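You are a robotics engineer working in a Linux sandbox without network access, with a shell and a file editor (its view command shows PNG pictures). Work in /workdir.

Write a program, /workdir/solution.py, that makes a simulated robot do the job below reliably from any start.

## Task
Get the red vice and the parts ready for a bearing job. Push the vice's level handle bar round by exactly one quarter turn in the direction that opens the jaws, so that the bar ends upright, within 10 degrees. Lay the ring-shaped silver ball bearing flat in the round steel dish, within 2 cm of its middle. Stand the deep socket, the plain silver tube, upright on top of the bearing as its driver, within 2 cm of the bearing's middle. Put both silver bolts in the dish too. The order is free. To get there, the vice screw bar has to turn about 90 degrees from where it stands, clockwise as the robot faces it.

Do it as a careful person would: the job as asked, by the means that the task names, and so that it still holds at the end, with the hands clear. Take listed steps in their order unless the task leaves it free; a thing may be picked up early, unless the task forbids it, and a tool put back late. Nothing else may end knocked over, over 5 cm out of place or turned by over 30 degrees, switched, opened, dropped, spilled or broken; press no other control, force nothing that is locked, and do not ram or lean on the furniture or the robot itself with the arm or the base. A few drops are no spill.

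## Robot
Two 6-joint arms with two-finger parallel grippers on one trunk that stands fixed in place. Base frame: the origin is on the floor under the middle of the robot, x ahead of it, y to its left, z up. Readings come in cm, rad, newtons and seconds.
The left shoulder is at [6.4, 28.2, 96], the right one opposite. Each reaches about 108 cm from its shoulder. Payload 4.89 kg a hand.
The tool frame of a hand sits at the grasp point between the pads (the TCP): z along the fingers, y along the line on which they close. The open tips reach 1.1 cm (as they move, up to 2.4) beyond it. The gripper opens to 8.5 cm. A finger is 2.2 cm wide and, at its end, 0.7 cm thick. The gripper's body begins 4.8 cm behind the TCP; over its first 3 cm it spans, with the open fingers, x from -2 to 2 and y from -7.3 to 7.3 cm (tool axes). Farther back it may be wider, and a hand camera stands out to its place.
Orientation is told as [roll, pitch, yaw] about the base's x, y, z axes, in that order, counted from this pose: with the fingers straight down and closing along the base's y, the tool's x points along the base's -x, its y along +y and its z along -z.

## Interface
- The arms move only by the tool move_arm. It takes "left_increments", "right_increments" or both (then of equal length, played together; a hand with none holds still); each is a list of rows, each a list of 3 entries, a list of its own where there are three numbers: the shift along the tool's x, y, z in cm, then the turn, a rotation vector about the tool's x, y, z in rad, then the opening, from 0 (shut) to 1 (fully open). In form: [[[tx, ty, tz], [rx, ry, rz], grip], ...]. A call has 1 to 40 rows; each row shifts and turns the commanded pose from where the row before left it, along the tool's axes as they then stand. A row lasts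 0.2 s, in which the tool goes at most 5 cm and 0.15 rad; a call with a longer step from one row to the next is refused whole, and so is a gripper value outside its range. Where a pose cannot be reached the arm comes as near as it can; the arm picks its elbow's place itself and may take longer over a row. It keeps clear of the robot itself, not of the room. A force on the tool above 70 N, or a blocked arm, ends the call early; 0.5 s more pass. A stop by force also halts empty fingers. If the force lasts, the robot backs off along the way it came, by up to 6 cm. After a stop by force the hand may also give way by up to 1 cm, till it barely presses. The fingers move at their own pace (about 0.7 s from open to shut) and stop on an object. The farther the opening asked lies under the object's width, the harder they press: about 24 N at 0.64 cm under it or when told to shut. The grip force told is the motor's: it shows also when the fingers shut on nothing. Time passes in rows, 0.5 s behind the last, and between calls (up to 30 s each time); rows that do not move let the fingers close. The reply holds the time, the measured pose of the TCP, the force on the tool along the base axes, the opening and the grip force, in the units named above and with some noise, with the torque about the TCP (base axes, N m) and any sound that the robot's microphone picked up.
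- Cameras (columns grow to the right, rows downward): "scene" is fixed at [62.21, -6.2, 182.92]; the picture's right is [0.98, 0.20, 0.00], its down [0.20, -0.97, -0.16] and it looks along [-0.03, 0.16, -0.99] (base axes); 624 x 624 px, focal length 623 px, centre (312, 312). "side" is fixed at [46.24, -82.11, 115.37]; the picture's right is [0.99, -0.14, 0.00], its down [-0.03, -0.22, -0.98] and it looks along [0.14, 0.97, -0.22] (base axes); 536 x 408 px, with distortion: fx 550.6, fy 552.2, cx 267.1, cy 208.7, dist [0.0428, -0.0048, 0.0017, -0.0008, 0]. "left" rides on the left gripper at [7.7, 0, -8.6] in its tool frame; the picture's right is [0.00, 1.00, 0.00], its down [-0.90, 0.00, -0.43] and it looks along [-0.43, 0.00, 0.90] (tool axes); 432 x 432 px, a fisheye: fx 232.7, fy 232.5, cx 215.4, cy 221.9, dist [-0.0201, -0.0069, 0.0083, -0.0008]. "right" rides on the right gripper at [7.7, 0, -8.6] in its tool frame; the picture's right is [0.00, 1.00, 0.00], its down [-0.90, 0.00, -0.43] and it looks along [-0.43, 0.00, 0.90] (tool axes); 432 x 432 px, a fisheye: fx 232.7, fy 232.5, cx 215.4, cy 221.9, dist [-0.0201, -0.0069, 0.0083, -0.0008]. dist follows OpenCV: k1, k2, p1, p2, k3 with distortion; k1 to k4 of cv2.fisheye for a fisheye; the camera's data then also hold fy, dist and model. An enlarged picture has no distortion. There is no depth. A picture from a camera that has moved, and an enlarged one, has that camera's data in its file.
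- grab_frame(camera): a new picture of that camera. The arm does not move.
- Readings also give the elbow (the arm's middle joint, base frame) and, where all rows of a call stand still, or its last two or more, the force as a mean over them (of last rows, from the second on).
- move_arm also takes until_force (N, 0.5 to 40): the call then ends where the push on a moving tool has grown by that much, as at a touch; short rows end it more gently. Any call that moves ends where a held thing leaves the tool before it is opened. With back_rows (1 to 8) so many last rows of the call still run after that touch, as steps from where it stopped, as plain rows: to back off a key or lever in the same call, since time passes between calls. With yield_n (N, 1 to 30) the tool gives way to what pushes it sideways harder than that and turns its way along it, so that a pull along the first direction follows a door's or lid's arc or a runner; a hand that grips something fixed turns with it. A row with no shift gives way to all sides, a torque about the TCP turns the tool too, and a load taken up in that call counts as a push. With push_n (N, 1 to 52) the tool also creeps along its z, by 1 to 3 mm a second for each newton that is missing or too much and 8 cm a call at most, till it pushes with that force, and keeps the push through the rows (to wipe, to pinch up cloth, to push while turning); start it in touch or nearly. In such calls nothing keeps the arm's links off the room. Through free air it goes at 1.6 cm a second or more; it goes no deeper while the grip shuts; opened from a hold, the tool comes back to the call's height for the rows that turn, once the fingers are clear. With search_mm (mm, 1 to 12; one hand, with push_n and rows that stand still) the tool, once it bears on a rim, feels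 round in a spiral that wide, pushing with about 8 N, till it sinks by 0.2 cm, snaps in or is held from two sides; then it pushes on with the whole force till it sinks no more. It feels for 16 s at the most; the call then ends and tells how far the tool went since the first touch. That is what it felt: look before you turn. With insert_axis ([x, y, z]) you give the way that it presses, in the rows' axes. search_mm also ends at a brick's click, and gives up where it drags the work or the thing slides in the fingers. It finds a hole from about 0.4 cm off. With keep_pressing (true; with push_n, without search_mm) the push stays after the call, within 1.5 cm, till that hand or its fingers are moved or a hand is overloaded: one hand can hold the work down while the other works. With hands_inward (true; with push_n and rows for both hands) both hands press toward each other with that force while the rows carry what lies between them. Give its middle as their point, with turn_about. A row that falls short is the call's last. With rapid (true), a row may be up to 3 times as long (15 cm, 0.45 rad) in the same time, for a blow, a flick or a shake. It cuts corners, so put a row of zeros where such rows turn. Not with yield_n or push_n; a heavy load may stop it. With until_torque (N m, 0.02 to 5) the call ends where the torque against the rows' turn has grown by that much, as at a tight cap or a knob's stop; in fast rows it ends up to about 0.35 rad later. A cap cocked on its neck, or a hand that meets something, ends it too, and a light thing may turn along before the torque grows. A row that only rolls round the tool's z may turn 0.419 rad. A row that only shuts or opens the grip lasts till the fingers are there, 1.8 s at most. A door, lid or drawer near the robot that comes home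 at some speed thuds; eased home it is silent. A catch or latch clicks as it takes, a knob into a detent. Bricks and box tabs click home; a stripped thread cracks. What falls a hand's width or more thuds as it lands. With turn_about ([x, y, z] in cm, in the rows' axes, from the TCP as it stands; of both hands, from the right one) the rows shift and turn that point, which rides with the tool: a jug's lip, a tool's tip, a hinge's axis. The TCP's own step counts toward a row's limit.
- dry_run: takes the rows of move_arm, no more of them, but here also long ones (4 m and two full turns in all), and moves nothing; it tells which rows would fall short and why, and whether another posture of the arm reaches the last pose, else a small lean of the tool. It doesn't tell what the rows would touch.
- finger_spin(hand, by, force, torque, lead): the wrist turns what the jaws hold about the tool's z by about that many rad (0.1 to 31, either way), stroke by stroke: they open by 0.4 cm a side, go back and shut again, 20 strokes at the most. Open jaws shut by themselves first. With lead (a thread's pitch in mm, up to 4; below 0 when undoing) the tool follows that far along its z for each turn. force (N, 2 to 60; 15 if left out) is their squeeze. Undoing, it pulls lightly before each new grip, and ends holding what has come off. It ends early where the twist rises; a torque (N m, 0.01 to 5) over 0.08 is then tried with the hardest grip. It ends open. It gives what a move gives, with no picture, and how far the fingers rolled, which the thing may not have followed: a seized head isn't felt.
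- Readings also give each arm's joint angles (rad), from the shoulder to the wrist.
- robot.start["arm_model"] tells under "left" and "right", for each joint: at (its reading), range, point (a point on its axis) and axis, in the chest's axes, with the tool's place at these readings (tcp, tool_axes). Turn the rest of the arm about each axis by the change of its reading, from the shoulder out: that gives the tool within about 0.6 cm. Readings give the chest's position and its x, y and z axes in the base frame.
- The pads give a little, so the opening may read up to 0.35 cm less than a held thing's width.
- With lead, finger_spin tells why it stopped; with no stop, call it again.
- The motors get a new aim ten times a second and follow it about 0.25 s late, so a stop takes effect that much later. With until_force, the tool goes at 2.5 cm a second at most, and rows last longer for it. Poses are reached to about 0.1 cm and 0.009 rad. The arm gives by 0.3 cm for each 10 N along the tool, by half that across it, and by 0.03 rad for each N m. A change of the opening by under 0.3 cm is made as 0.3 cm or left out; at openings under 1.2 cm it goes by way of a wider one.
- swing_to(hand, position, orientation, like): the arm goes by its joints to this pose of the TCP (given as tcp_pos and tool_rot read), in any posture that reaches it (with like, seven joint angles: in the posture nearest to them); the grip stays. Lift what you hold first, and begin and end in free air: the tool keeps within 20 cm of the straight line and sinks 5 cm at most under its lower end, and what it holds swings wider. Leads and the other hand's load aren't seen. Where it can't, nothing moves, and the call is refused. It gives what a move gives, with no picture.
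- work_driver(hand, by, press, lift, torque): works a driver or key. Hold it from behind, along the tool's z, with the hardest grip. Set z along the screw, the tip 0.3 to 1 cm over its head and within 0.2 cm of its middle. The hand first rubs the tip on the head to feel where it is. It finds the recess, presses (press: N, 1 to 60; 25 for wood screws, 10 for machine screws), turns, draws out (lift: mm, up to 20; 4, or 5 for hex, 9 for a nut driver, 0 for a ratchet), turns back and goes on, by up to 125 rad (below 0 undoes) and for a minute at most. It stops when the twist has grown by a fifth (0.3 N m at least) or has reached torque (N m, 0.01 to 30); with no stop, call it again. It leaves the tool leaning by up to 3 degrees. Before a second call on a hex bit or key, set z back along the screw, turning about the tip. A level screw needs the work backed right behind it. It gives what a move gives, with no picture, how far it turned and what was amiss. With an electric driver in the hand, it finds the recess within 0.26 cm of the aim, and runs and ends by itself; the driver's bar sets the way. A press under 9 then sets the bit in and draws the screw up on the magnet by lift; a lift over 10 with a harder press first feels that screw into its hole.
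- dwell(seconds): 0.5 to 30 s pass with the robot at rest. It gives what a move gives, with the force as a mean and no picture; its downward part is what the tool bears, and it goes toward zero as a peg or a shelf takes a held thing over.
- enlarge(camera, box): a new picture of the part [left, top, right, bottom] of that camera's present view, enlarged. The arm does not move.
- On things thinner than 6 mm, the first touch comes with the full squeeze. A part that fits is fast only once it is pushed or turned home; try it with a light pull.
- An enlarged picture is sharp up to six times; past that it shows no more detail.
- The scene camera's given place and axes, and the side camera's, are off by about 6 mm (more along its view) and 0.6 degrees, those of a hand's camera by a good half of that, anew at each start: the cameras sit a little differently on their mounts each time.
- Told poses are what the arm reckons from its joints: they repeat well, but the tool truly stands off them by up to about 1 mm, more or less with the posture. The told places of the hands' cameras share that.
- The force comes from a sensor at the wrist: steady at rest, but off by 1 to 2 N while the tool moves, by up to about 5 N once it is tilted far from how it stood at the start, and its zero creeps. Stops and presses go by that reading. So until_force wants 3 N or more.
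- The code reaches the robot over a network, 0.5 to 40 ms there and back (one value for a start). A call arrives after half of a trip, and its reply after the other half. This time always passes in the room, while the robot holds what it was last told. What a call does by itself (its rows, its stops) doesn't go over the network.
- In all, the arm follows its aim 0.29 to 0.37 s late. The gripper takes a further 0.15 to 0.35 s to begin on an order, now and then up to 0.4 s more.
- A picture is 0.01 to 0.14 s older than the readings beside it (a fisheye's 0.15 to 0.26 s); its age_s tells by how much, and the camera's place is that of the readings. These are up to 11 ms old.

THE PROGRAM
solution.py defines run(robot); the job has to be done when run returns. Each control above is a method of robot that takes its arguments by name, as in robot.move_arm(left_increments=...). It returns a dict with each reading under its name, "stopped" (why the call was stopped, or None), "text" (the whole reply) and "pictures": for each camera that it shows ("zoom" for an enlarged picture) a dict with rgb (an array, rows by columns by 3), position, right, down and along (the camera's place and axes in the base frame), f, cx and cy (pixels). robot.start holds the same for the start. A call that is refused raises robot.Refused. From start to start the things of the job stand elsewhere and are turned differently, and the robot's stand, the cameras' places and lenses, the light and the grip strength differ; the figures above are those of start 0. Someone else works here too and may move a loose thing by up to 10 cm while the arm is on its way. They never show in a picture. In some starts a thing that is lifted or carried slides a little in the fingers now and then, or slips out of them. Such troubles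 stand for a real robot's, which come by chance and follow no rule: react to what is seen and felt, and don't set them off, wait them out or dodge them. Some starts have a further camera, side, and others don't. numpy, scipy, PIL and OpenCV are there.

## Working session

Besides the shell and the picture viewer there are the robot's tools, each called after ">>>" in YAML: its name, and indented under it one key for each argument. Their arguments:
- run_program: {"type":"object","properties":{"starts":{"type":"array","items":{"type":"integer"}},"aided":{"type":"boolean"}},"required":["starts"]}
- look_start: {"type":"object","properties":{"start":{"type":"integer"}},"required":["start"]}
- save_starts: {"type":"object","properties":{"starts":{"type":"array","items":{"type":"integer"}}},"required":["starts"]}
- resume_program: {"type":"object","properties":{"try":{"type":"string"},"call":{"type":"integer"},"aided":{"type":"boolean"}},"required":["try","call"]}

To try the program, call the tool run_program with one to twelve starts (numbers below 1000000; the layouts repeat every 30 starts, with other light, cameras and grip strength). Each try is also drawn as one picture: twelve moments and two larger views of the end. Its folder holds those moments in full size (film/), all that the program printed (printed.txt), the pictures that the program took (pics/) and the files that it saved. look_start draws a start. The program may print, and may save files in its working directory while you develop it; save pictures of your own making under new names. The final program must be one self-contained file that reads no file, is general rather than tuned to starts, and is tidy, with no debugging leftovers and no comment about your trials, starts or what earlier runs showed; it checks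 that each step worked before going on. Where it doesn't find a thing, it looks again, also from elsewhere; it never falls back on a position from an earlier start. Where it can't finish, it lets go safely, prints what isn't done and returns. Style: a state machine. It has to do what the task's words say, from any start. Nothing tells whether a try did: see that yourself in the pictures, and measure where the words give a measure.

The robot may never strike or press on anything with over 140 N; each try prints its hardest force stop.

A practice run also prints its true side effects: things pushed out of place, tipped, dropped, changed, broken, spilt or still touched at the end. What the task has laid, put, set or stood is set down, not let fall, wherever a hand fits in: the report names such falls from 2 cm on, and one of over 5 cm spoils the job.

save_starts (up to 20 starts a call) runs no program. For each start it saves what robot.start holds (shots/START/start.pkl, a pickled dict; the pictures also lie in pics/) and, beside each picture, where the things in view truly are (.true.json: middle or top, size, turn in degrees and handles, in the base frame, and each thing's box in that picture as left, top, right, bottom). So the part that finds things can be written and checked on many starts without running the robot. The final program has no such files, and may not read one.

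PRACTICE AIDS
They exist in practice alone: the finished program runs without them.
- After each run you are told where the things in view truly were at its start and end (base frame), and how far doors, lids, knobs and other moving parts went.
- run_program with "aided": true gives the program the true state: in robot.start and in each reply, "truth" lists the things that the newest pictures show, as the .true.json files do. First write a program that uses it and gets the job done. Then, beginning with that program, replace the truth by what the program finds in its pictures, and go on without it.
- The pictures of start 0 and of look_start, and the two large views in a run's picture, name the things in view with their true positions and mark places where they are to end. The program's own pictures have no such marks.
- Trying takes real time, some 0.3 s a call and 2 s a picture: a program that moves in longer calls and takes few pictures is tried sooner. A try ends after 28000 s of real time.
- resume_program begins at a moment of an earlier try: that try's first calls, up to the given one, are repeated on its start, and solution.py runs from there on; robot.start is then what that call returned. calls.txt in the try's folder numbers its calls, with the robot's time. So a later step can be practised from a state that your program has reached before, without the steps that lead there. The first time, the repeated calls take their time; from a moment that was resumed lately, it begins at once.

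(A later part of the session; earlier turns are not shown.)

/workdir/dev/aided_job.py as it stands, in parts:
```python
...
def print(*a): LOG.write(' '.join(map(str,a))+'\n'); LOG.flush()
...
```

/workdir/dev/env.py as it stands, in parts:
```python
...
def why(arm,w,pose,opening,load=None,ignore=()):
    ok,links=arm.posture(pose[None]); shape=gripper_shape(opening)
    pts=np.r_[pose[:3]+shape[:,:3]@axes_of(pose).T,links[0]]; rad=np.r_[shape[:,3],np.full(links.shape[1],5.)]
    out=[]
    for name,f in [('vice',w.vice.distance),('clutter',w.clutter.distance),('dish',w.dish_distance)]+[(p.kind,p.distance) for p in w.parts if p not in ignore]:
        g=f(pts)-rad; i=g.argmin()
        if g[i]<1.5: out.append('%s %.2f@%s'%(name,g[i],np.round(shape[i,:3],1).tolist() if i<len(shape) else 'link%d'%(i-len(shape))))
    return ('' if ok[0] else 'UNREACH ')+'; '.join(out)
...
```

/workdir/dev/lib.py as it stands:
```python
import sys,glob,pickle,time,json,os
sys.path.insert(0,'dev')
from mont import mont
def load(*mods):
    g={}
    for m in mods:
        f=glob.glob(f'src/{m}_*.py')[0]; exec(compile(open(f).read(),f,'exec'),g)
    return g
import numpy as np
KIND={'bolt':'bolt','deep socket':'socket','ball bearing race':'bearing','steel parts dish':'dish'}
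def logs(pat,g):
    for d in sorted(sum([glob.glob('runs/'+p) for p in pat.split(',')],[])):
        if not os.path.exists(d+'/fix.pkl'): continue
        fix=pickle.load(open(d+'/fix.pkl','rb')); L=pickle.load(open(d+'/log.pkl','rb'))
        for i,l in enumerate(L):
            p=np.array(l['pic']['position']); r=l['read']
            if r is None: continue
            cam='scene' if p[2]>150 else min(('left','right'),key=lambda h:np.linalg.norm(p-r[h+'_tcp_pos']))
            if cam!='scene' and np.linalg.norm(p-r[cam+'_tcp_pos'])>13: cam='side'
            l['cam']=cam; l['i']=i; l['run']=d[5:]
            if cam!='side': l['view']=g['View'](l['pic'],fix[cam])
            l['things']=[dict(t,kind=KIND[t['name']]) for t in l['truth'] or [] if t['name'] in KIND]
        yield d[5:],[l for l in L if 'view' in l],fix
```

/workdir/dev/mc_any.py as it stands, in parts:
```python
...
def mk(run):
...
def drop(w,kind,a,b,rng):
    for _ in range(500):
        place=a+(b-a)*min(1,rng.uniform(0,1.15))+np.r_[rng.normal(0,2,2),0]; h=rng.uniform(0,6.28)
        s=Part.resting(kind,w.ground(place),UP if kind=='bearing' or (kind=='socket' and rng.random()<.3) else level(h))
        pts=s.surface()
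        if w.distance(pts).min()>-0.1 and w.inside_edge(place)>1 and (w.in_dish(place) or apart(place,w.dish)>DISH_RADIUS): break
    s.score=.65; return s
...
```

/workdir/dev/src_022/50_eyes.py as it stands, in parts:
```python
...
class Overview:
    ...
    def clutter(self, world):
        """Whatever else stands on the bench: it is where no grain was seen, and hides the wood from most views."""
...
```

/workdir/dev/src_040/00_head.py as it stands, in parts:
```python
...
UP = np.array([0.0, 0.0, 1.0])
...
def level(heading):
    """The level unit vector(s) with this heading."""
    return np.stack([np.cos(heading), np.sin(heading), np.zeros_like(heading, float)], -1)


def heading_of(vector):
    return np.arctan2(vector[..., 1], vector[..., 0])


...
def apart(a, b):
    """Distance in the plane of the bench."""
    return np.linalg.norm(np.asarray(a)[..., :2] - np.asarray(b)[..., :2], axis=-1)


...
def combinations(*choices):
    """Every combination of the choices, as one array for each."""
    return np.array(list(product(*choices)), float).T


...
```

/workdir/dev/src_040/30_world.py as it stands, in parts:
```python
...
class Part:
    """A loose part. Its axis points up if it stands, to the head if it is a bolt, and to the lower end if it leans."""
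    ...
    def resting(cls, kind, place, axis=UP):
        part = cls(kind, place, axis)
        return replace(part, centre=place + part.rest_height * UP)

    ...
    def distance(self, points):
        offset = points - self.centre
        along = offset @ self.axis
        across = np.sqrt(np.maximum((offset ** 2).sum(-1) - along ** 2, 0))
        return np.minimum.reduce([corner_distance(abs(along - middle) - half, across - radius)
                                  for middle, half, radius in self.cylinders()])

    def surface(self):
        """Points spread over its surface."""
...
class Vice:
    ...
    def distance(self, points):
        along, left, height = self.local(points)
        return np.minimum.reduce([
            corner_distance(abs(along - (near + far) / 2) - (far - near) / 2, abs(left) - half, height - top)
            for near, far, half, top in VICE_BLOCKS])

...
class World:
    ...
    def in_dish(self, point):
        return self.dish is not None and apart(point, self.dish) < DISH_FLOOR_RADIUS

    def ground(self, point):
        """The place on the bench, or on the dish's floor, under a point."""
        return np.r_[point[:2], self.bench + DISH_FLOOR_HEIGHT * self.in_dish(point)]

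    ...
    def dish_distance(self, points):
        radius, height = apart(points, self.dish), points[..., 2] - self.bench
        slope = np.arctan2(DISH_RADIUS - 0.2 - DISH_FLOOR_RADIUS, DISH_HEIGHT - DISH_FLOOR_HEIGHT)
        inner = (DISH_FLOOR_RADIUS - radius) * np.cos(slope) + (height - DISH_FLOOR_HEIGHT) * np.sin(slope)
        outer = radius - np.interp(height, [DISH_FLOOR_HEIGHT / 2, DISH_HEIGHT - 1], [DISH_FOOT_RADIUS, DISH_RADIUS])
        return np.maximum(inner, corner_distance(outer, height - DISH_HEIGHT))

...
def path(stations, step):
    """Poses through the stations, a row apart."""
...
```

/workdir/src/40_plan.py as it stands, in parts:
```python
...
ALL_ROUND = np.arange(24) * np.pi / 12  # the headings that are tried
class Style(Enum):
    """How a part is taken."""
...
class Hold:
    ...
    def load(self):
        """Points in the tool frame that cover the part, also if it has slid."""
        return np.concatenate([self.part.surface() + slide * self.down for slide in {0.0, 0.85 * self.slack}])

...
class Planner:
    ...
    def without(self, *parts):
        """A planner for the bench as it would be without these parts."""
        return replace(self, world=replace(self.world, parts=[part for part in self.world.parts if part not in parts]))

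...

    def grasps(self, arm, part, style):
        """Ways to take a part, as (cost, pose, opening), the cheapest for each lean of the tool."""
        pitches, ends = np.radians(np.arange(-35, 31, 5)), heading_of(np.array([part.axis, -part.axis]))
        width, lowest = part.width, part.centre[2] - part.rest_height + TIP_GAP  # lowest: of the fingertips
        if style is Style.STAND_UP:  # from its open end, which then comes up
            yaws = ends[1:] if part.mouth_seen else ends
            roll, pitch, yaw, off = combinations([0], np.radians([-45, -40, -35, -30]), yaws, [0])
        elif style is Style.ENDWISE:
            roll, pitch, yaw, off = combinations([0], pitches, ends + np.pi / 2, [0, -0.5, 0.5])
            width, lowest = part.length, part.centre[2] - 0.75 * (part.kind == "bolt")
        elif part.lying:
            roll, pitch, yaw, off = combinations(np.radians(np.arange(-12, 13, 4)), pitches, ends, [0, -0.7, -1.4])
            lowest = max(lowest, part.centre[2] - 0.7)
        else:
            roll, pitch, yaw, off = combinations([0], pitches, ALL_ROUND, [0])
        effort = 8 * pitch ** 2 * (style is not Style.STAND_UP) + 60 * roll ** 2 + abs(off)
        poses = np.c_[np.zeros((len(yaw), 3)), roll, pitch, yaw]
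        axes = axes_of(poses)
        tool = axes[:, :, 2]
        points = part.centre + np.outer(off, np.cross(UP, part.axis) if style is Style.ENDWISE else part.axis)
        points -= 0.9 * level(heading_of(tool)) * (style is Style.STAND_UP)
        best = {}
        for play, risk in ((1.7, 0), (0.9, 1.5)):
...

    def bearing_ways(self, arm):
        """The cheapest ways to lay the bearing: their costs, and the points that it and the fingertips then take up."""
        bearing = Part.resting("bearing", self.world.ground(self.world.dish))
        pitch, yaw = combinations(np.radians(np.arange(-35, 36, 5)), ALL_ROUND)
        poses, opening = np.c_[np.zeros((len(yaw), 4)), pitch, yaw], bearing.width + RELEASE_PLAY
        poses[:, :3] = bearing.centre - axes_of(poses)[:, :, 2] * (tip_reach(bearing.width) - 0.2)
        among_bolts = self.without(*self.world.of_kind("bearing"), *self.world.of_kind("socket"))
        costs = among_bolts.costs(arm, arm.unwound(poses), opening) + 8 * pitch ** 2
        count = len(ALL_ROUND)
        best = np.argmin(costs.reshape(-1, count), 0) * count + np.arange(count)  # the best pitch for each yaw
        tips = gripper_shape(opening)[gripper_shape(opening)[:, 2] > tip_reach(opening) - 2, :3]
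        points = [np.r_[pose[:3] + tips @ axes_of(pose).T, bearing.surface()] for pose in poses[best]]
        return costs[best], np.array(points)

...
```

>>> run_program:
  starts: [405,411,391,396,407,412,413,401,414,417,418,419]

```text
start 405: the program ran to its end; ended at 418 s after 197 calls; force stops 0; side effects: none; picture: runs/041_start405/film.png
truly, at the start (base frame, cm): vice screw bar middle [55.0, 7.0, 84.6], turned to 0.0 degrees (shut 0.0, open 200.0); ball bearing race middle [78.2, -14.5, 80.6], turned -104.0 degrees; steel parts dish middle [100.0, 18.7, 82.1], turned -92.0 degrees; deep socket middle [68.4, -5.3, 83.0], turned 121.0 degrees; bolt middle [86.2, -7.9, 80.9], turned -151.0 degrees; bolt middle [95.0, -5.9, 80.9], turned -42.0 degrees; bench grinder plug middle [64.8, 24.5, 88.5], turned 90.0 degrees; vice jaw middle [62.5, 7.0, 87.0], slid to 0.0 (shut 0.0, open 8.0); bench grinder cord middle [71.3, 28.9, 81.2]; bench grinder wheels middle [83.0, 45.0, 92.5], turned to 0.0 degrees (shut 0.0, open 180.0)
truly, at the end (base frame, cm): vice screw bar middle [54.8, 7.0, 84.6], turned to 88.5 degrees (shut 0.0, open 200.0); ball bearing race middle [100.1, 18.8, 82.0], turned -59.0 degrees; steel parts dish middle [100.0, 18.7, 82.1], turned -92.0 degrees; deep socket middle [100.2, 18.8, 85.6], turned 62.0 degrees; bolt middle [99.4, 23.3, 82.3], turned -173.0 degrees; bolt middle [103.7, 15.6, 82.3], turned 47.0 degrees; bench grinder plug middle [64.8, 24.5, 88.5], turned 90.0 degrees
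truly, parts that move: vice screw bar turns from 0 (shut) to 200 (open) degrees: 0 at the start, 0 to 88.5 on the way, 88.5 at the end; vice jaw slides from 0 (shut) to 80 (open) mm: 0 at the start, 0 to 1.5 on the way, 1.5 at the end; bench grinder wheels turns from 0 (shut) to 180 (open) degrees: 0 at the start, 0 to 0 on the way, 0 at the end; shop scale tare button slides from 0 (shut) to 2 (open) mm: -0 at the start, -0 to -0 on the way, -0 at the end
The job is done.

start 411: the program ran to its end; ended at 317 s after 157 calls; force stops 0; side effects: none; picture: runs/041_start411/film.png
truly, at the start (base frame, cm): vice screw bar middle [55.0, 7.0, 84.6], turned to 0.0 degrees (shut 0.0, open 200.0); ball bearing race middle [90.0, -27.4, 80.6], turned 26.0 degrees; steel parts dish middle [89.5, -10.5, 82.1], turned -179.0 degrees; deep socket middle [62.3, -8.1, 83.0], turned 140.0 degrees; bolt middle [75.8, -27.7, 80.9], turned -41.0 degrees; bolt middle [61.9, -19.3, 80.9], turned 67.0 degrees; vice jaw middle [62.5, 7.0, 87.0], slid to 0.0 (shut 0.0, open 8.0); bench grinder plug middle [64.8, 24.5, 88.5], turned 90.0 degrees; bench grinder cord middle [71.3, 28.9, 81.2]
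truly, at the end (base frame, cm): vice screw bar middle [54.8, 7.0, 84.6], turned to 90.7 degrees (shut 0.0, open 200.0); ball bearing race middle [89.6, -10.7, 82.0], turned -20.0 degrees; steel parts dish middle [89.5, -10.5, 82.1], turned -179.0 degrees; deep socket middle [89.5, -10.7, 85.6], turned 141.0 degrees; bolt middle [91.9, -13.1, 82.3], turned -137.0 degrees; bolt middle [86.4, -8.8, 82.3], turned 61.0 degrees; bench grinder plug middle [64.8, 24.5, 88.5], turned 90.0 degrees
truly, parts that move: vice screw bar turns from 0 (shut) to 200 (open) degrees: 0 at the start, 0 to 90.7 on the way, 90.7 at the end; vice jaw slides from 0 (shut) to 80 (open) mm: 0 at the start, 0 to 1.5 on the way, 1.5 at the end; bench grinder wheels turns from 0 (shut) to 180 (open) degrees: 0 at the start, 0 to 0 on the way, 0 at the end; shop scale tare button slides from 0 (shut) to 2 (open) mm: -0 at the start, -0 to -0 on the way, -0 at the end
The job is done.

start 391: the program ran to its end; ended at 393 s after 221 calls; force stops 0; side effects: none; picture: runs/041_start391/film.png
truly, at the start (base frame, cm): vice screw bar middle [55.0, 7.0, 84.6], turned to 0.0 degrees (shut 0.0, open 200.0); ball bearing race middle [93.2, -8.5, 80.6], turned -93.0 degrees; steel parts dish middle [94.7, 16.1, 82.1], turned -59.0 degrees; deep socket middle [73.4, -15.6, 83.0], turned 83.0 degrees; bolt middle [87.2, -15.3, 80.9], turned -3.0 degrees; bolt middle [68.0, -30.1, 80.9], turned -40.0 degrees; bench grinder plug middle [64.8, 24.5, 88.5], turned 90.0 degrees; vice jaw middle [62.5, 7.0, 87.0], slid to 0.0 (shut 0.0, open 8.0); bench grinder cord middle [71.3, 28.9, 81.2]
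truly, at the end (base frame, cm): vice screw bar middle [54.8, 7.0, 84.6], turned to 91.7 degrees (shut 0.0, open 200.0); ball bearing race middle [94.7, 16.1, 82.0], turned -78.0 degrees; steel parts dish middle [94.7, 16.1, 82.1], turned -59.0 degrees; deep socket middle [94.7, 16.2, 85.6], turned 83.0 degrees; bolt middle [98.6, 14.9, 82.3], turned 66.0 degrees; bolt middle [91.1, 16.0, 82.3], turned -94.0 degrees; bench grinder plug middle [64.8, 24.5, 88.5], turned 90.0 degrees
truly, parts that move: vice screw bar turns from 0 (shut) to 200 (open) degrees: 0 at the start, 0 to 91.7 on the way, 91.7 at the end; vice jaw slides from 0 (shut) to 80 (open) mm: 0 at the start, 0 to 1.5 on the way, 1.5 at the end; bench grinder wheels turns from 0 (shut) to 180 (open) degrees: 0 at the start, 0 to 0 on the way, 0 at the end; shop scale tare button slides from 0 (shut) to 2 (open) mm: -0 at the start, -0 to -0 on the way, -0 at the end
The job is done.

start 396: the program ran to its end; ended at 495 s after 238 calls; force stops 0; side effects: none; picture: runs/041_start396/film.png
truly, at the start (base frame, cm): vice screw bar middle [55.0, 12.0, 84.6], turned to 0.0 degrees (shut 0.0, open 200.0); ball bearing race middle [68.9, 1.2, 80.6], turned -27.0 degrees; steel parts dish middle [86.3, 31.4, 82.1], turned 173.0 degrees; deep socket middle [70.7, -26.6, 83.0], turned -149.0 degrees; bolt middle [89.0, -27.0, 80.9], turned -128.0 degrees; bolt middle [83.7, -19.7, 80.9], turned -45.0 degrees; bench grinder plug middle [64.9, 29.5, 88.5], turned 90.0 degrees; vice jaw middle [62.5, 12.0, 87.0], slid to 0.0 (shut 0.0, open 8.0); bench grinder cord middle [71.3, 33.9, 81.2]; bench grinder wheels middle [83.0, 50.0, 92.5], turned to 0.0 degrees (shut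 0.0, open 180.0)
truly, at the end (base frame, cm): vice screw bar middle [54.8, 12.0, 84.6], turned to 90.8 degrees (shut 0.0, open 200.0); ball bearing race middle [86.5, 31.7, 82.0], turned 138.0 degrees; steel parts dish middle [86.3, 31.4, 82.1], turned 173.0 degrees; deep socket middle [86.5, 31.5, 85.6], turned -31.0 degrees; bolt middle [84.0, 28.9, 82.3], turned 135.0 degrees; bolt middle [88.0, 34.5, 82.3], turned -32.0 degrees; bench grinder plug middle [64.9, 29.5, 88.5], turned 90.0 degrees
truly, parts that move: vice screw bar turns from 0 (shut) to 200 (open) degrees: 0 at the start, 0 to 90.8 on the way, 90.8 at the end; vice jaw slides from 0 (shut) to 80 (open) mm: 0 at the start, 0 to 1.5 on the way, 1.5 at the end; bench grinder wheels turns from 0 (shut) to 180 (open) degrees: 0 at the start, 0 to 0 on the way, 0 at the end; shop scale tare button slides from 0 (shut) to 2 (open) mm: -0 at the start, -0 to -0 on the way, -0 at the end
The job is done.

start 407: the program ran to its end; ended at 581 s after 279 calls; force stops 0; side effects: none; picture: runs/041_start407/film.png
truly, at the start (base frame, cm): vice screw bar middle [55.0, 12.0, 84.6], turned to 0.0 degrees (shut 0.0, open 200.0); ball bearing race middle [68.3, -20.6, 80.6], turned -21.0 degrees; steel parts dish middle [89.5, 29.4, 82.1], turned 26.0 degrees; deep socket middle [77.3, -5.5, 83.0], turned 117.0 degrees; bolt middle [83.2, -24.7, 80.9], turned 78.0 degrees; bolt middle [82.2, 4.4, 80.9], turned 12.0 degrees; vice jaw middle [62.5, 12.0, 87.0], slid to 0.0 (shut 0.0, open 8.0); bench grinder plug middle [64.9, 29.5, 88.5], turned 90.0 degrees; bench grinder cord middle [71.3, 33.9, 81.2]
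truly, at the end (base frame, cm): vice screw bar middle [54.8, 12.0, 84.6], turned to 91.0 degrees (shut 0.0, open 200.0); ball bearing race middle [89.5, 29.4, 82.0], turned 9.0 degrees; steel parts dish middle [89.5, 29.4, 82.1], turned 26.0 degrees; deep socket middle [89.4, 29.5, 85.6], turned 128.0 degrees; bolt middle [90.3, 26.1, 82.0], turned 19.0 degrees; bolt middle [88.4, 33.1, 82.2], turned 17.0 degrees; bench grinder plug middle [64.9, 29.5, 88.5], turned 90.0 degrees
truly, parts that move: vice screw bar turns from 0 (shut) to 200 (open) degrees: 0 at the start, 0 to 91 on the way, 91 at the end; vice jaw slides from 0 (shut) to 80 (open) mm: 0 at the start, 0 to 1.5 on the way, 1.5 at the end; bench grinder wheels turns from 0 (shut) to 180 (open) degrees: 0 at the start, 0 to 0 on the way, 0 at the end; shop scale tare button slides from 0 (shut) to 2 (open) mm: -0 at the start, -0 to -0 on the way, -0 at the end
The job is done.

start 412: the program ran to its end; ended at 330 s after 165 calls; force stops 0; side effects: none; picture: runs/041_start412/film.png
truly, at the start (base frame, cm): vice screw bar middle [50.9, -26.9, 84.6], turned to 0.0 degrees (shut 0.0, open 200.0); ball bearing race middle [48.9, -61.8, 80.6], turned -136.0 degrees; steel parts dish middle [89.6, -41.6, 82.1], turned -148.0 degrees; deep socket middle [58.7, -64.8, 83.0], turned 19.0 degrees; bolt middle [63.9, -58.7, 80.9], turned -68.0 degrees; bolt middle [36.7, -58.2, 80.9], turned 133.0 degrees; bench grinder plug middle [70.2, -21.5, 88.5], turned 45.0 degrees; vice jaw middle [56.2, -32.1, 87.0], slid to 0.0 (shut 0.0, open 8.0); bench grinder cord middle [77.9, -22.9, 81.2]
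truly, at the end (base frame, cm): vice screw bar middle [50.8, -26.8, 84.6], turned to 90.9 degrees (shut 0.0, open 200.0); ball bearing race middle [89.8, -41.5, 82.0], turned -76.0 degrees; steel parts dish middle [89.6, -41.6, 82.1], turned -148.0 degrees; deep socket middle [89.8, -41.4, 85.6], turned 19.0 degrees; bolt middle [86.4, -43.4, 82.3], turned -61.0 degrees; bolt middle [92.4, -39.0, 82.3], turned 135.0 degrees
truly, parts that move: vice screw bar turns from 0 (shut) to 200 (open) degrees: 0 at the start, 0 to 90.9 on the way, 90.9 at the end; vice jaw slides from 0 (shut) to 80 (open) mm: 0 at the start, 0 to 1.5 on the way, 1.5 at the end; bench grinder wheels turns from 0 (shut) to 180 (open) degrees: 0 at the start, 0 to 0 on the way, 0 at the end; shop scale tare button slides from 0 (shut) to 2 (open) mm: -0 at the start, -0 to -0 on the way, -0 at the end
The job is done.

start 413: the program ran to its end; ended at 479 s after 260 calls; force stops 0; side effects: none; picture: runs/041_start413/film.png
truly, at the start (base frame, cm): vice screw bar middle [72.0, 15.0, 84.6], turned to 0.0 degrees (shut 0.0, open 200.0); ball bearing race middle [68.7, -6.9, 80.6], turned -175.0 degrees; steel parts dish middle [80.3, -17.6, 82.1], turned -93.0 degrees; deep socket middle [51.8, 0.6, 83.0], turned -162.0 degrees; bolt middle [33.9, -21.5, 80.9], turned 51.0 degrees; bolt middle [45.2, 1.4, 80.9], turned -168.0 degrees; vice jaw middle [72.0, 7.5, 87.0], slid to 0.0 (shut 0.0, open 8.0); shop scale tare button middle [64.9, -39.0, 86.4], slid to -0.0 (shut 0.0, open 0.2); shop scale middle [50.5, -45.0, 101.0], turned 90.0 degrees; bench grinder plug middle [89.5, 5.2, 88.5], turned 0.0 degrees
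truly, at the end (base frame, cm): vice screw bar middle [72.0, 15.2, 84.6], turned to 91.1 degrees (shut 0.0, open 200.0); ball bearing race middle [80.4, -17.6, 82.0], turned 129.0 degrees; steel parts dish middle [80.3, -17.6, 82.1], turned -93.0 degrees; deep socket middle [80.3, -17.3, 85.6], turned -157.0 degrees; bolt middle [80.3, -13.8, 82.3], turned -164.0 degrees; bolt middle [81.3, -20.7, 82.3], turned -166.0 degrees; shop scale middle [50.5, -45.0, 101.0], turned 90.0 degrees; shop scale tare button middle [64.9, -39.0, 86.4], slid to -0.0 (shut 0.0, open 0.2)
truly, parts that move: vice screw bar turns from 0 (shut) to 200 (open) degrees: 0 at the start, 0 to 91.1 on the way, 91.1 at the end; vice jaw slides from 0 (shut) to 80 (open) mm: 0 at the start, 0 to 1.5 on the way, 1.5 at the end; shop scale tare button slides from 0 (shut) to 2 (open) mm: -0 at the start, -0 to -0 on the way, -0 at the end; bench grinder wheels turns from 0 (shut) to 180 (open) degrees: 0 at the start, 0 to 0 on the way, 0 at the end
The job is done.

start 401: the program ran to its end; ended at 396 s after 206 calls; force stops 0; side effects: none; picture: runs/041_start401/film.png
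truly, at the start (base frame, cm): vice screw bar middle [55.0, 12.0, 84.6], turned to 0.0 degrees (shut 0.0, open 200.0); ball bearing race middle [92.5, -6.8, 80.6], turned 53.0 degrees; steel parts dish middle [85.2, 15.8, 82.1], turned -127.0 degrees; deep socket middle [89.9, -22.7, 83.0], turned -130.0 degrees; bolt middle [90.3, 0.9, 80.9], turned 47.0 degrees; bolt middle [62.1, -22.8, 80.7], turned -6.0 degrees; vice jaw middle [62.5, 12.0, 87.0], slid to 0.0 (shut 0.0, open 8.0); bench grinder plug middle [64.9, 29.5, 88.5], turned 90.0 degrees; bench grinder cord middle [71.3, 33.9, 81.2]
truly, at the end (base frame, cm): vice screw bar middle [54.8, 12.0, 84.6], turned to 91.5 degrees (shut 0.0, open 200.0); ball bearing race middle [85.3, 15.7, 82.0], turned 23.0 degrees; steel parts dish middle [85.2, 15.8, 82.1], turned -127.0 degrees; deep socket middle [85.3, 15.8, 85.6], turned -132.0 degrees; bolt middle [86.9, 12.5, 82.3], turned 28.0 degrees; bolt middle [84.3, 19.2, 82.3], turned 15.0 degrees; bench grinder plug middle [64.9, 29.5, 88.5], turned 90.0 degrees
truly, parts that move: vice screw bar turns from 0 (shut) to 200 (open) degrees: 0 at the start, 0 to 91.5 on the way, 91.5 at the end; vice jaw slides from 0 (shut) to 80 (open) mm: 0 at the start, 0 to 1.5 on the way, 1.5 at the end; bench grinder wheels turns from 0 (shut) to 180 (open) degrees: 0 at the start, 0 to 0 on the way, 0 at the end; shop scale tare button slides from 0 (shut) to 2 (open) mm: -0 at the start, -0 to -0 on the way, -0 at the end
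The job is done.

start 414: the program ran to its end; ended at 453 s after 238 calls; force stops 0; side effects: none; picture: runs/041_start414/film.png
truly, at the start (base frame, cm): vice screw bar middle [55.0, 12.0, 84.6], turned to 0.0 degrees (shut 0.0, open 200.0); ball bearing race middle [84.3, -1.2, 80.6], turned -66.0 degrees; steel parts dish middle [91.6, 27.7, 82.1], turned 159.0 degrees; deep socket middle [61.9, -19.2, 83.0], turned 0.0 degrees; bolt middle [81.2, -26.0, 80.9], turned -65.0 degrees; bolt middle [87.9, -13.6, 80.9], turned -100.0 degrees; bench grinder plug middle [64.9, 29.5, 88.5], turned 90.0 degrees; vice jaw middle [62.5, 12.0, 87.0], slid to 0.0 (shut 0.0, open 8.0); bench grinder cord middle [71.3, 33.9, 81.2]; bench grinder wheels middle [83.0, 50.0, 92.5], turned to 0.0 degrees (shut 0.0, open 180.0)
truly, at the end (base frame, cm): vice screw bar middle [54.8, 12.0, 84.6], turned to 90.6 degrees (shut 0.0, open 200.0); ball bearing race middle [91.6, 27.7, 82.0], turned 54.0 degrees; steel parts dish middle [91.6, 27.7, 82.1], turned 159.0 degrees; deep socket middle [91.7, 27.9, 85.6], turned 0.0 degrees; bolt middle [90.4, 31.8, 82.3], turned 25.0 degrees; bolt middle [90.7, 23.9, 82.3], turned 164.0 degrees; bench grinder plug middle [64.9, 29.5, 88.5], turned 90.0 degrees
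truly, parts that move: vice screw bar turns from 0 (shut) to 200 (open) degrees: 0 at the start, 0 to 90.6 on the way, 90.6 at the end; vice jaw slides from 0 (shut) to 80 (open) mm: 0 at the start, 0 to 1.5 on the way, 1.5 at the end; bench grinder wheels turns from 0 (shut) to 180 (open) degrees: 0 at the start, 0 to 0 on the way, 0 at the end; shop scale tare button slides from 0 (shut) to 2 (open) mm: -0 at the start, -0 to -0 on the way, -0 at the end
The job is done.

start 417: the program ran to its end; ended at 327 s after 158 calls; force stops 0; side effects: none; picture: runs/041_start417/film.png
truly, at the start (base frame, cm): vice screw bar middle [55.0, 12.0, 84.6], turned to 0.0 degrees (shut 0.0, open 200.0); ball bearing race middle [69.0, -5.5, 80.6], turned 17.0 degrees; steel parts dish middle [95.4, 27.3, 82.1], turned 95.0 degrees; deep socket middle [80.9, -25.1, 83.0], turned -172.0 degrees; bolt middle [78.7, 6.0, 80.9], turned 85.0 degrees; bolt middle [75.7, -18.6, 80.9], turned -53.0 degrees; bench grinder plug middle [64.9, 29.5, 88.5], turned 90.0 degrees; vice jaw middle [62.5, 12.0, 87.0], slid to 0.0 (shut 0.0, open 8.0); bench grinder cord middle [71.3, 33.9, 81.2]; bench grinder wheels middle [83.0, 50.0, 92.5], turned to 0.0 degrees (shut 0.0, open 180.0)
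truly, at the end (base frame, cm): vice screw bar middle [54.8, 12.0, 84.6], turned to 91.1 degrees (shut 0.0, open 200.0); ball bearing race middle [95.3, 27.1, 82.0], turned 108.0 degrees; steel parts dish middle [95.4, 27.3, 82.1], turned 95.0 degrees; deep socket middle [95.3, 27.1, 85.6], turned -97.0 degrees; bolt middle [92.4, 24.2, 82.3], turned -48.0 degrees; bolt middle [96.2, 31.2, 82.3], turned -13.0 degrees; bench grinder plug middle [64.9, 29.5, 88.5], turned 90.0 degrees
truly, parts that move: vice screw bar turns from 0 (shut) to 200 (open) degrees: 0 at the start, 0 to 91.1 on the way, 91.1 at the end; vice jaw slides from 0 (shut) to 80 (open) mm: 0 at the start, 0 to 1.5 on the way, 1.5 at the end; bench grinder wheels turns from 0 (shut) to 180 (open) degrees: 0 at the start, 0 to 0 on the way, 0 at the end; shop scale tare button slides from 0 (shut) to 2 (open) mm: -0 at the start, -0 to -0 on the way, -0 at the end
The job is done.

start 418: the program ran to its end; ended at 366 s after 185 calls; force stops 0; side effects: none; picture: runs/041_start418/film.png
truly, at the start (base frame, cm): vice screw bar middle [55.0, 17.0, 84.6], turned to 0.0 degrees (shut 0.0, open 200.0); ball bearing race middle [87.3, -16.9, 80.6], turned -109.0 degrees; steel parts dish middle [82.9, 18.7, 82.1], turned -99.0 degrees; deep socket middle [72.5, -1.5, 83.0], turned -133.0 degrees; bolt middle [90.1, 0.8, 80.9], turned 26.0 degrees; bolt middle [79.4, 4.3, 80.9], turned -1.0 degrees; bench grinder plug middle [64.9, 34.5, 88.5], turned 90.0 degrees; bench grinder cord middle [71.3, 38.9, 81.2]; vice jaw middle [62.5, 17.0, 87.0], slid to 0.0 (shut 0.0, open 8.0); bench grinder wheels middle [83.0, 55.0, 92.5], turned to 0.0 degrees (shut 0.0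, open 180.0)
truly, at the end (base frame, cm): vice screw bar middle [54.8, 17.0, 84.6], turned to 90.5 degrees (shut 0.0, open 200.0); ball bearing race middle [82.9, 18.6, 82.0], turned 27.0 degrees; steel parts dish middle [82.9, 18.7, 82.1], turned -99.0 degrees; deep socket middle [82.9, 18.8, 85.6], turned -134.0 degrees; bolt middle [84.3, 14.7, 82.3], turned -160.0 degrees; bolt middle [81.9, 22.1, 82.3], turned 15.0 degrees; bench grinder plug middle [64.9, 34.5, 88.5], turned 90.0 degrees
truly, parts that move: vice screw bar turns from 0 (shut) to 200 (open) degrees: 0 at the start, 0 to 90.5 on the way, 90.5 at the end; vice jaw slides from 0 (shut) to 80 (open) mm: 0 at the start, 0 to 1.5 on the way, 1.5 at the end; bench grinder wheels turns from 0 (shut) to 180 (open) degrees: 0 at the start, 0 to 0 on the way, 0 at the end; shop scale tare button slides from 0 (shut) to 2 (open) mm: -0 at the start, -0 to -0 on the way, -0 at the end
The job is done.

start 419: the program ran to its end; ended at 355 s after 177 calls; force stops 0; side effects: none; picture: runs/041_start419/film.png
truly, at the start (base frame, cm): vice screw bar middle [55.0, 17.0, 84.6], turned to 0.0 degrees (shut 0.0, open 200.0); ball bearing race middle [67.3, -10.9, 80.6], turned 35.0 degrees; steel parts dish middle [83.2, 16.9, 82.1], turned -23.0 degrees; deep socket middle [86.1, 1.6, 83.0], turned -123.0 degrees; bolt middle [86.6, -9.3, 80.9], turned 69.0 degrees; bolt middle [81.2, -19.9, 80.9], turned -170.0 degrees; bench grinder plug middle [64.9, 34.5, 88.5], turned 90.0 degrees; vice jaw middle [62.5, 17.0, 87.0], slid to 0.0 (shut 0.0, open 8.0); bench grinder cord middle [71.3, 38.9, 81.2]; bench grinder wheels middle [83.0, 55.0, 92.5], turned to 0.0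 degrees (shut 0.0, open 180.0)
truly, at the end (base frame, cm): vice screw bar middle [54.8, 17.0, 84.6], turned to 90.8 degrees (shut 0.0, open 200.0); ball bearing race middle [83.3, 16.8, 82.0], turned 34.0 degrees; steel parts dish middle [83.2, 16.9, 82.1], turned -23.0 degrees; deep socket middle [83.3, 16.8, 85.6], turned -124.0 degrees; bolt middle [85.2, 13.7, 82.3], turned 41.0 degrees; bolt middle [81.2, 20.3, 82.3], turned -146.0 degrees; bench grinder plug middle [64.9, 34.5, 88.5], turned 90.0 degrees
truly, parts that move: vice screw bar turns from 0 (shut) to 200 (open) degrees: 0 at the start, 0 to 90.8 on the way, 90.8 at the end; vice jaw slides from 0 (shut) to 80 (open) mm: 0 at the start, 0 to 1.5 on the way, 1.5 at the end; bench grinder wheels turns from 0 (shut) to 180 (open) degrees: 0 at the start, 0 to 0 on the way, 0 at the end; shop scale tare button slides from 0 (shut) to 2 (open) mm: -0 at the start, -0 to -0 on the way, -0 at the end
The job is done.
```

```bash
cd /workdir; cp dev/solution_033.py solution.py; cat /tmp/mc1.txt | cut -c1-170; for d in runs/041_*; do echo $d $(grep -c '^recover' $d/log.txt) slips; grep -E '^(back_off|grasp>(back|surv)|approach>surv|    EXC|    LEANT|    REACH)' $d/log.txt | cut -c1-120; grep '^    stop' $d/log.txt | grep -v 'TOUCH\|held thing' | cut -c1-160; done
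```

```text
029_start135 dish [100.   18.6] vice [54.9  6.9]
   0 ok   lbo>5 SLIP[91.1 0.3 h27 r20.4] lbo>6 lbo>7 lbe>4 lso>2 29s
   1 ok   lbo>5 lbo>7 SLIP[97.4 -4.3 h-70 r23.1] rbo=_19 lbo>8 lbe>4 lso>2 35s
   2 ok   lbo>5 lbo>7 lbe>5 SHOVE[78 -7] lso>2 SLIP[82.3 -0.7 h0 r26.2] lso>2 24s
030_start151 dish [94.6 15.9] vice [54.8  7. ]
   0 FAIL lbo>4 SLIP[96.4 3.4 h-91 r12.6] lbo>3 SHOVE[91 -16] lbe>3 lso>0 7s
   1 ok   lbo>4 SLIP[89.2 -9.0 h-115 r25.5] lbo>3 rbo_7 lbo>2 lbe>4 lso>1 14s
   2 ok   lbo>4 lbo>4 SLIP[75.0 -7.7 h7 r30.7] SHOVE[79 -1] lbo>2 lbe>3 lso>0 32s
031_start171 dish [ 89.7 -10.6] vice [54.8  6.8]
   0 ok   rbo>1 SHOVE[84 -29] rbo>2 rbe>1 rso>0 SLIP~[77.8 -10.6 h-160 r11.9] ? lso_1 rso^_0 rso>0 33s
   1 ok   rbo>1 rbo>2 rbe>1 rso>0 SLIP~[66.7 -10.1 h-134 r23.0] SHOVE[72 -18] rso^_0 rso>0 25s
   2 ok   rbo>1 SLIP[74.7 -13.1 h-174 r15.2] rbo>1 rbo>1 rbe>1 rso>0 45s
030_start156 dish [86.4 31.5] vice [54.7 12. ]
   0 ok   rbo_1 lbo>3 lbo>2 SLIP[77.5 -1.2 h47 r33.9] lbo>2 lbe>1 lso>1 102s
   1 ok   rbo_1 lbo>3 SLIP[82.5 8.6 h-68 r23.2] lbo>1 lbo>1 lbe>2 SHOVE[64 -24] lso>0 83s
   2 ok   rbo_1 lbo>3 lbo>2 SLIP[88.5 33.4 h-100 r2.9] lbo>3 lbe>2 lso>1 70s
031_start167 dish [89.4 29.2] vice [54.8 11.8]
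   0 ok   lbo>1 rbo_2 lbo>1 lbe>1 SHOVE[72 -11] lso>0 SLIP~[70.2 -5.9 h113 r40.0] rso^_1 lso>0 39s
   1 ok   lbo>1 rbo_2 lbo>1 SLIP[70.5 -2.4 h84 r36.8] lbo>2 lbe>1 lso>0 52s
   2 ok   lbo>1 rbo_2 lbo>1 lbe>1 SLIP[71.1 -15.7 h0 r48.5] lbe>1 SHOVE[70 -7] lso>0 52s
029_start112 dish [ 89.6 -41.7] vice [ 50.8 -27. ]
   0 ok   rbo>1 rbo>1 SLIP[46.0 -57.5 h79 r46.3] rbo>2 SHOVE[43 -69] rbe>0 rso>0 24s
   1 ok   rbo>1 rbo>1 rbe>1 rso>0 SLIP~[63.2 -63.0 h-15 r33.9] rso^_0 rso>0 17s
   2 ok   rbo>1 rbo>1 SLIP[66.6 -48.0 h163 r23.9] SHOVE[70 -54] rbo>1 rbe>1 rso>0 21s
029_start113 dish [ 80.4 -17.6] vice [72.  15.1]
   0 ok   lbo>2 lbo>3 lbe>3 SLIP[71.3 -8.5 h0 r13.0] lbe>3 lso>1 19s
   1 ok   lbo>2 lbo>3 lbe>3 SLIP[69.5 -8.7 h0 r14.0] lbe>3 lso>1 25s
   2 ok   lbo>2 SLIP[69.9 -15.1 h157 r10.8] lbo>2 lbo>3 SHOVE[61 -8] lbe>2 lso>1 34s
030_start161 dish [85.2 15.8] vice [55.  11.9]
   0 ok   rbo>2 SHOVE[65 -17] lbo>1 rbe>2 rso>1 SLIP~[89.6 -12.1 h54 r28.2] rso^_1 lso>0 32s
   1 ok   rbo>2 SLIP[89.2 3.2 h-51 r13.2] lbo>1 lbo>1 lbe>2 rso>2 14s
   2 ok   SHOVE[81 4] lbo>1 SLIP[80.8 14.6 h107 r4.5] lbo>8 lbo>2 rbe>2 rso>1 21s
runs/041_start391 0 slips
runs/041_start396 0 slips
grasp>survey [211 cpu 50] w 2.68
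runs/041_start401 0 slips
runs/041_start405 0 slips
grasp>survey [164 cpu 44] w 2.67
runs/041_start407 4 slips
runs/041_start411 0 slips
runs/041_start412 0 slips
runs/041_start413 0 slips
grasp>survey [340 cpu 106] w 5.71
runs/041_start414 0 slips
grasp>survey [275 cpu 75] w 2.68
runs/041_start417 0 slips
runs/041_start418 0 slips
grasp>survey [219 cpu 55] w 2.69
runs/041_start419 0 slips
grasp>survey [155 cpu 33] w 2.68
```

```bash
cd /workdir; for d in runs/041_*; do grep -v '^      pic' $d/log.txt | grep -B2 -A1 '^grasp>survey' | grep -v '^grasp\|^choose' | sed 's/| truth.*//' | cut -c1-230; done
cat > dev/t_corner.py <<'P'
import sys; sys.path.insert(0,'dev')
from env import *
import mc_any
w,arms,first=mc_any.mk('030_start151')
W=pickle.load(open('runs/030_start151/world.pkl','rb'))
for z in (3,8,12,16,30):
    print('z',z)
    for y in range(12,-4,-2): print('  %3d '%y+''.join('#' if w.clutter.distance(np.array([x,y,80.+z]))<0.01 else '.' for x in range(90,112)))
p=Part.resting('bolt',w.ground(np.array([96.4,3.4,0.])),level(np.radians(-91))); w.parts=[p]
pl=Planner(w,arms); o=pl.without(p)
for arm in arms:
    for st in (Style.ACROSS,Style.ENDWISE):
        g=o.grasps(arm,p,st); print(arm.name,st.name,len(g),[(round(c,1),q.round(2).tolist()) for c,q,_ in g[:2]])
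    for pitch in (-.2,-.35,-.5):
        q=np.array([96.4+pitch*1,3.4,82.3,0,pitch,0]); print('   ',pitch,why(arm,o.world,q,6.7))
P
python dev/t_corner.py
```

```text
approach>grasp [199 cpu 50] bolt[83.86, -19.94, 80.88] h133 s0.24 
survey>choose [217 cpu 59] dish[86.43, 31.43] bearing[68.91, 1.05, 80.63] h0 s0.78 socket[70.66, -26.84, 83.03] h0 s0.76 bolt[69.61, -15.89, 80.88] h-40 s0.56 bolt[90.91, -25.44, 80.88] h136 s0.44
approach>grasp [152 cpu 44] bolt[86.2, -7.87, 80.94] h29 s0.42 
survey>choose [170 cpu 48] dish[99.87, 18.74] bearing[78.2, -14.52, 80.69] h0 s0.68 bolt[82.45, -4.07, 80.94] h16 s0.60 socket[68.34, -5.32, 83.09] h0 s0.74 bolt[95.1, -5.97, 80.94] h140 s0.48
approach>grasp [328 cpu 106] bearing[68.69, -6.64, 80.55] h0 s0.58 
survey>choose [345 cpu 131] dish[80.31, -17.48] socket[51.85, 0.71, 82.95] h0 s0.69 bearing[60.25, -7.89, 80.55] h0 s0.81 bolt[80.36, -13.68, 82.2] h16 s0.41 bolt[81.36, -20.53, 82.2] h13 s0.37
approach>grasp [264 cpu 75] bolt[74.62, -8.52, 80.82] h-36 s0.54 
survey>choose [281 cpu 97] dish[91.65, 27.83] bearing[84.42, -1.2, 80.57] h0 s0.81 socket[61.95, -19.27, 82.97] h0 s0.77 bolt[76.57, -1.78, 80.82] h-37 s0.59 bolt[90.5, 32.08, 82.22] h-153 s0.41
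approach>grasp [207 cpu 55] bolt[90.25, 0.91, 80.83] h-153 s0.32 
survey>choose [224 cpu 60] dish[83.08, 18.68] bolt[82.13, 22.28, 82.23] h-163 s0.43 socket[72.54, -1.69, 82.98] h0 s0.77 bearing[87.37, -17.09, 80.58] h0 s0.55 bolt[90.47, 10.66, 80.83] h-133 s0.51
approach>grasp [143 cpu 33] bolt[86.26, -9.29, 80.78] h-106 s0.31 
survey>choose [160 cpu 42] dish[83.2, 16.81] socket[86.06, 1.46, 82.93] h0 s0.74 bearing[67.22, -10.94, 80.53] h0 s0.70 bolt[81.06, -20.03, 80.78] h9 s0.67 bolt[88.41, -17.65, 80.78] h-106 s0.48
z 3Traceback (most recent call last):
  File "/workdir/dev/t_corner.py", line 8, in <module>
    for y in range(12,-4,-2): print('  %3d '%y+''.join('#' if w.clutter.distance(np.array([x,y,80.+z]))<0.01 else '.' for x in range(90,112)))
                                               ~~~~~~~^^^^^^^^^^^^^^^^^^^^^^^^^^^^^^^^^^^^^^^^^^^^^^^^^^^^^^^^^^^^^^^^^^^^^^^^^^^^^^^^^^^^^^^
  File "/workdir/dev/t_corner.py", line 8, in <genexpr>
    for y in range(12,-4,-2): print('  %3d '%y+''.join('#' if w.clutter.distance(np.array([x,y,80.+z]))<0.01 else '.' for x in range(90,112)))
                                                              ~~~~~~~~~~~~~~~~~~^^^^^^^^^^^^^^^^^^^^^^^
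  File "src/30_world.py", line 172, in distance
    within = ndimage.map_coordinates(self.distances, np.moveaxis(cells, -1, 0), order=1, mode="nearest")
    raise RuntimeError('input and output rank must be > 0')
RuntimeError: input and output rank must be > 0
```

```bash
cd /workdir; sed -i 's/np.array(\[x,y,80.+z\]))<0.01/np.array([[x,y,80.+z]]))[0]<0.01/' dev/t_corner.py; python dev/t_corner.py
```

```text
z 3
   12 ......................
   10 ......................
    8 ......................
    6 ......................
    4 ........##############
    2 ........##############
    0 ........##############
   -2 ........##############
z 8
   12 ......................
   10 ......................
    8 ......................
    6 ......................
    4 ........##############
    2 ........##############
    0 ........##############
   -2 ........##############
z 12
   12 ......................
   10 ......................
    8 ......................
    6 ......................
    4 ......................
    2 ......................
    0 ......................
   -2 .....................#
z 16
   12 ......................
   10 ............##########
    8 ............##########
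    6 ............##########
    4 ............##########
    2 ............##########
    0 ............##########
   -2 ............##########
z 30
   12 ......................
   10 ............##########
    8 ............##########
    6 ............##########
    4 ............##########
    2 ............##########
    0 ............##########
   -2 ............##########
left ACROSS 0 []
left ENDWISE 0 []
    -0.2 UNREACH clutter -0.19@[-1.5, -4.0, -2.3]; dish -0.21@[1.2, 5.3, -0.3]
    -0.35 clutter -0.04@[-1.1, -4.0, 1.7]; dish -0.19@[0.6, 5.3, -0.3]
    -0.5 clutter -0.06@[-1.1, -3.7, 1.7]; dish -0.21@[1.2, 5.6, -0.7]
right ACROSS 0 []
right ENDWISE 0 []
    -0.2 UNREACH clutter -0.19@[-1.5, -4.0, -2.3]; dish -0.21@[1.2, 5.3, -0.3]
    -0.35 UNREACH clutter -0.04@[-1.1, -4.0, 1.7]; dish -0.19@[0.6, 5.3, -0.3]
    -0.5 clutter -0.06@[-1.1, -3.7, 1.7]; dish -0.21@[1.2, 5.6, -0.7]
```

```bash
cd /workdir; cat > dev/mc_stuck.py <<'P'
import sys; sys.path.insert(0,'dev')
from env import *
import mc_any
tot=Counter()
for run in sys.argv[1].split(','):
    w,arms,first=mc_any.mk(run); rng=np.random.default_rng(int(run.split('start')[1])); 
    for p in first:
        for _ in range(int(sys.argv[2])):
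            w.parts=[]; s=mc_any.drop(w,p.kind,p.centre,w.ground(w.dish),rng)
            if w.in_dish(s.centre): tot['in dish']+=1; continue
            pl=Planner(w,arms); styles=[Style.ACROSS]+[Style.ENDWISE]*s.lying+[Style.STAND_UP]*s.fallen
            ok=any(np.isfinite(g[0][0]) for st in styles for a in sorted(arms,key=lambda a:apart(a.base,s.centre)) for g in [pl.grasps(a,s,st)] if g)
            tot[s.looks,ok]+=1
            if not ok:
                S=s.surface(); print(run,s.looks,s.centre[:2].round(1),round(np.degrees(heading_of(s.axis))),'vice %.1f clutter %.1f dish %.1f'%(w.vice.distance(S).min(),w.clutter.distance(S).min(),w.dish_distance(S).min()),flush=True)
print(sorted(tot.items(),key=str))
P
A=$(cd runs; ls -d 041_* | tr '\n' ',' | sed 's/,$//'); B=$(cd runs; ls -d 030_start15[0234589] 030_start160 031_start16[2349] 031_start17[056] | tr '\n' ',' | sed 's/,$//')
timeout 560 python dev/mc_stuck.py $A 20 > /tmp/s1.txt 2>&1 & timeout 560 python dev/mc_stuck.py $B 16 > /tmp/s2.txt 2>&1; wait; cat /tmp/s1.txt /tmp/s2.txt
```

```text
041_start391 bolt [93.8  7. ] -153 vice 16.0 clutter 3.0 dish 0.6
041_start391 bearing [94.8  6.8] 0 vice 18.0 clutter 1.5 dish 0.3
041_start401 bolt [89.   6.6] -25 vice 11.5 clutter 5.9 dish 0.5
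041_start405 bolt [96.4  8.5] 69 vice 20.2 clutter 2.1 dish 0.7
041_start405 bolt [99.1  8.7] 88 vice 23.6 clutter 0.7 dish -0.1
041_start405 bolt [96.1  5.2] -120 vice 19.1 clutter 1.2 dish 4.2
041_start405 bolt [100.3   8.5] 77 vice 24.5 clutter 0.4 dish 0.2
041_start405 bolt [98.4  9.3] -177 vice 20.9 clutter 3.6 dish 1.9
041_start405 bolt [98.6  6.6] 36 vice 21.3 clutter 0.5 dish 2.8
[('in dish', 268), (('bearing', False), 1), (('bearing', True), 160), (('bolt', False), 8), (('bolt', True), 346), (('fallen', True), 125), (('socket', True), 52)]
030_start158 bolt [80.3  6.6] 143 vice 2.7 clutter 16.2 dish 1.5
031_start163 bolt [95.2 15.6] 17 vice 17.2 clutter 5.3 dish 1.2
031_start176 bearing [92.5 11.6] 0 vice 15.8 clutter 3.7 dish 0.5
[('in dish', 319), (('bearing', False), 1), (('bearing', True), 161), (('bolt', False), 2), (('bolt', True), 323), (('fallen', True), 89), (('socket', True), 65)]
```

```bash
cd /workdir; cat > dev/t_wide.py <<'P'
import sys,re; sys.path.insert(0,'dev')
from env import *
import mc_any
src=open('src/40_plan.py').read(); src=src[src.index('    def grasps(self'):src.index('    def bearing_ways')]
def variant(*subs):
    s=src
    for a,b in subs: assert a in s,a; s=s.replace(a,b)
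    ns=dict(G); exec('class V:\n'+s,ns); return ns['V'].grasps
OFF=('[0, -0.7, -1.4]','[0, -0.7, -1.4, -2.1, 0.7]'); ROLL=('np.arange(-12, 13, 4)','np.r_[-28,-20,np.arange(-12, 13, 4),20,28]')
PITCH=('np.arange(-35, 31, 5)','np.r_[-50,-42,np.arange(-35, 31, 5),40]')
SKEW=('pitches, ends, [0, -','pitches, np.r_[ends,ends+.25,ends-.25], [0, -')
EROLL=('combinations([0], pitches, ends + np.pi / 2','combinations([0,-.15,.15], pitches, ends + np.pi / 2')
UROLL=('combinations([0], pitches, ALL_ROUND','combinations([0,-.12,.12], pitches, ALL_ROUND')
V={'off':variant(OFF),'roll':variant(ROLL,EROLL,UROLL),'pitch':variant(PITCH),'skew':variant(SKEW),'off+pitch':variant(OFF,PITCH),'all':variant(OFF,ROLL,PITCH,SKEW,EROLL,UROLL)}
cases=[l.split(' vice')[0] for f in('/tmp/s1.txt','/tmp/s2.txt') for l in open(f) if 'vice' in l]+['030_start151 bolt [96.4 3.4] -91','038_start324 bolt [98.4 -15.7] 77']
for c in cases[int(sys.argv[1])::2]:
    run,kind,x,y,h=c.replace('[',' ').replace(']',' ').split(); w,arms,_=mc_any.mk(run); w.parts=[]
    p=Part.resting(kind,w.ground(np.array([float(x),float(y),0])),level(np.radians(float(h))) if kind=='bolt' else UP); pl=Planner(w,arms); out=[]
    for n,f in V.items():
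        g=[g[0][0] for a in arms for st in [Style.ACROSS]+[Style.ENDWISE]*p.lying for g in [f(pl,a,p,st)] if g]
        out.append('%s %s'%(n,'%.0f'%min(g) if g else '-'))
    print(c,'|',', '.join(out),flush=True)
P
timeout 560 python dev/t_wide.py 0 > /tmp/w0.txt 2>&1 & timeout 560 python dev/t_wide.py 1 > /tmp/w1.txt 2>&1; wait; cat /tmp/w0.txt /tmp/w1.txt
```

```text
041_start391 bolt [93.8  7. ] -153 | off 8, roll 13, pitch 11, skew 8, off+pitch 8, all 5
041_start401 bolt [89.   6.6] -25 | off -, roll 13, pitch -, skew -, off+pitch -, all 4
041_start405 bolt [99.1  8.7] 88 | off -, roll 9, pitch -, skew -, off+pitch -, all 9
041_start405 bolt [100.3   8.5] 77 | off -, roll 16, pitch -, skew -, off+pitch -, all 9
041_start405 bolt [98.6  6.6] 36 | off -, roll -, pitch -, skew -, off+pitch -, all 23
031_start163 bolt [95.2 15.6] 17 | off 17, roll 8, pitch 17, skew 13, off+pitch 13, all 8
030_start151 bolt [96.4 3.4] -91 | off -, roll -, pitch -, skew -, off+pitch -, all 22
041_start391 bearing [94.8  6.8] 0 | off -, roll -, pitch -, skew -, off+pitch -, all 13
041_start405 bolt [96.4  8.5] 69 | off -, roll 8, pitch -, skew 4, off+pitch 18, all 4
041_start405 bolt [96.1  5.2] -120 | off -, roll 13, pitch 16, skew 22, off+pitch 12, all 9
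041_start405 bolt [98.4  9.3] -177 | off 15, roll -, pitch 26, skew -, off+pitch 11, all 11
030_start158 bolt [80.3  6.6] 143 | off -, roll 15, pitch -, skew -, off+pitch -, all 15
031_start176 bearing [92.5 11.6] 0 | off -, roll 4, pitch 8, skew -, off+pitch 8, all 4
038_start324 bolt [98.4 -15.7] 77 | off -, roll 20, pitch -, skew -, off+pitch -, all 18
```

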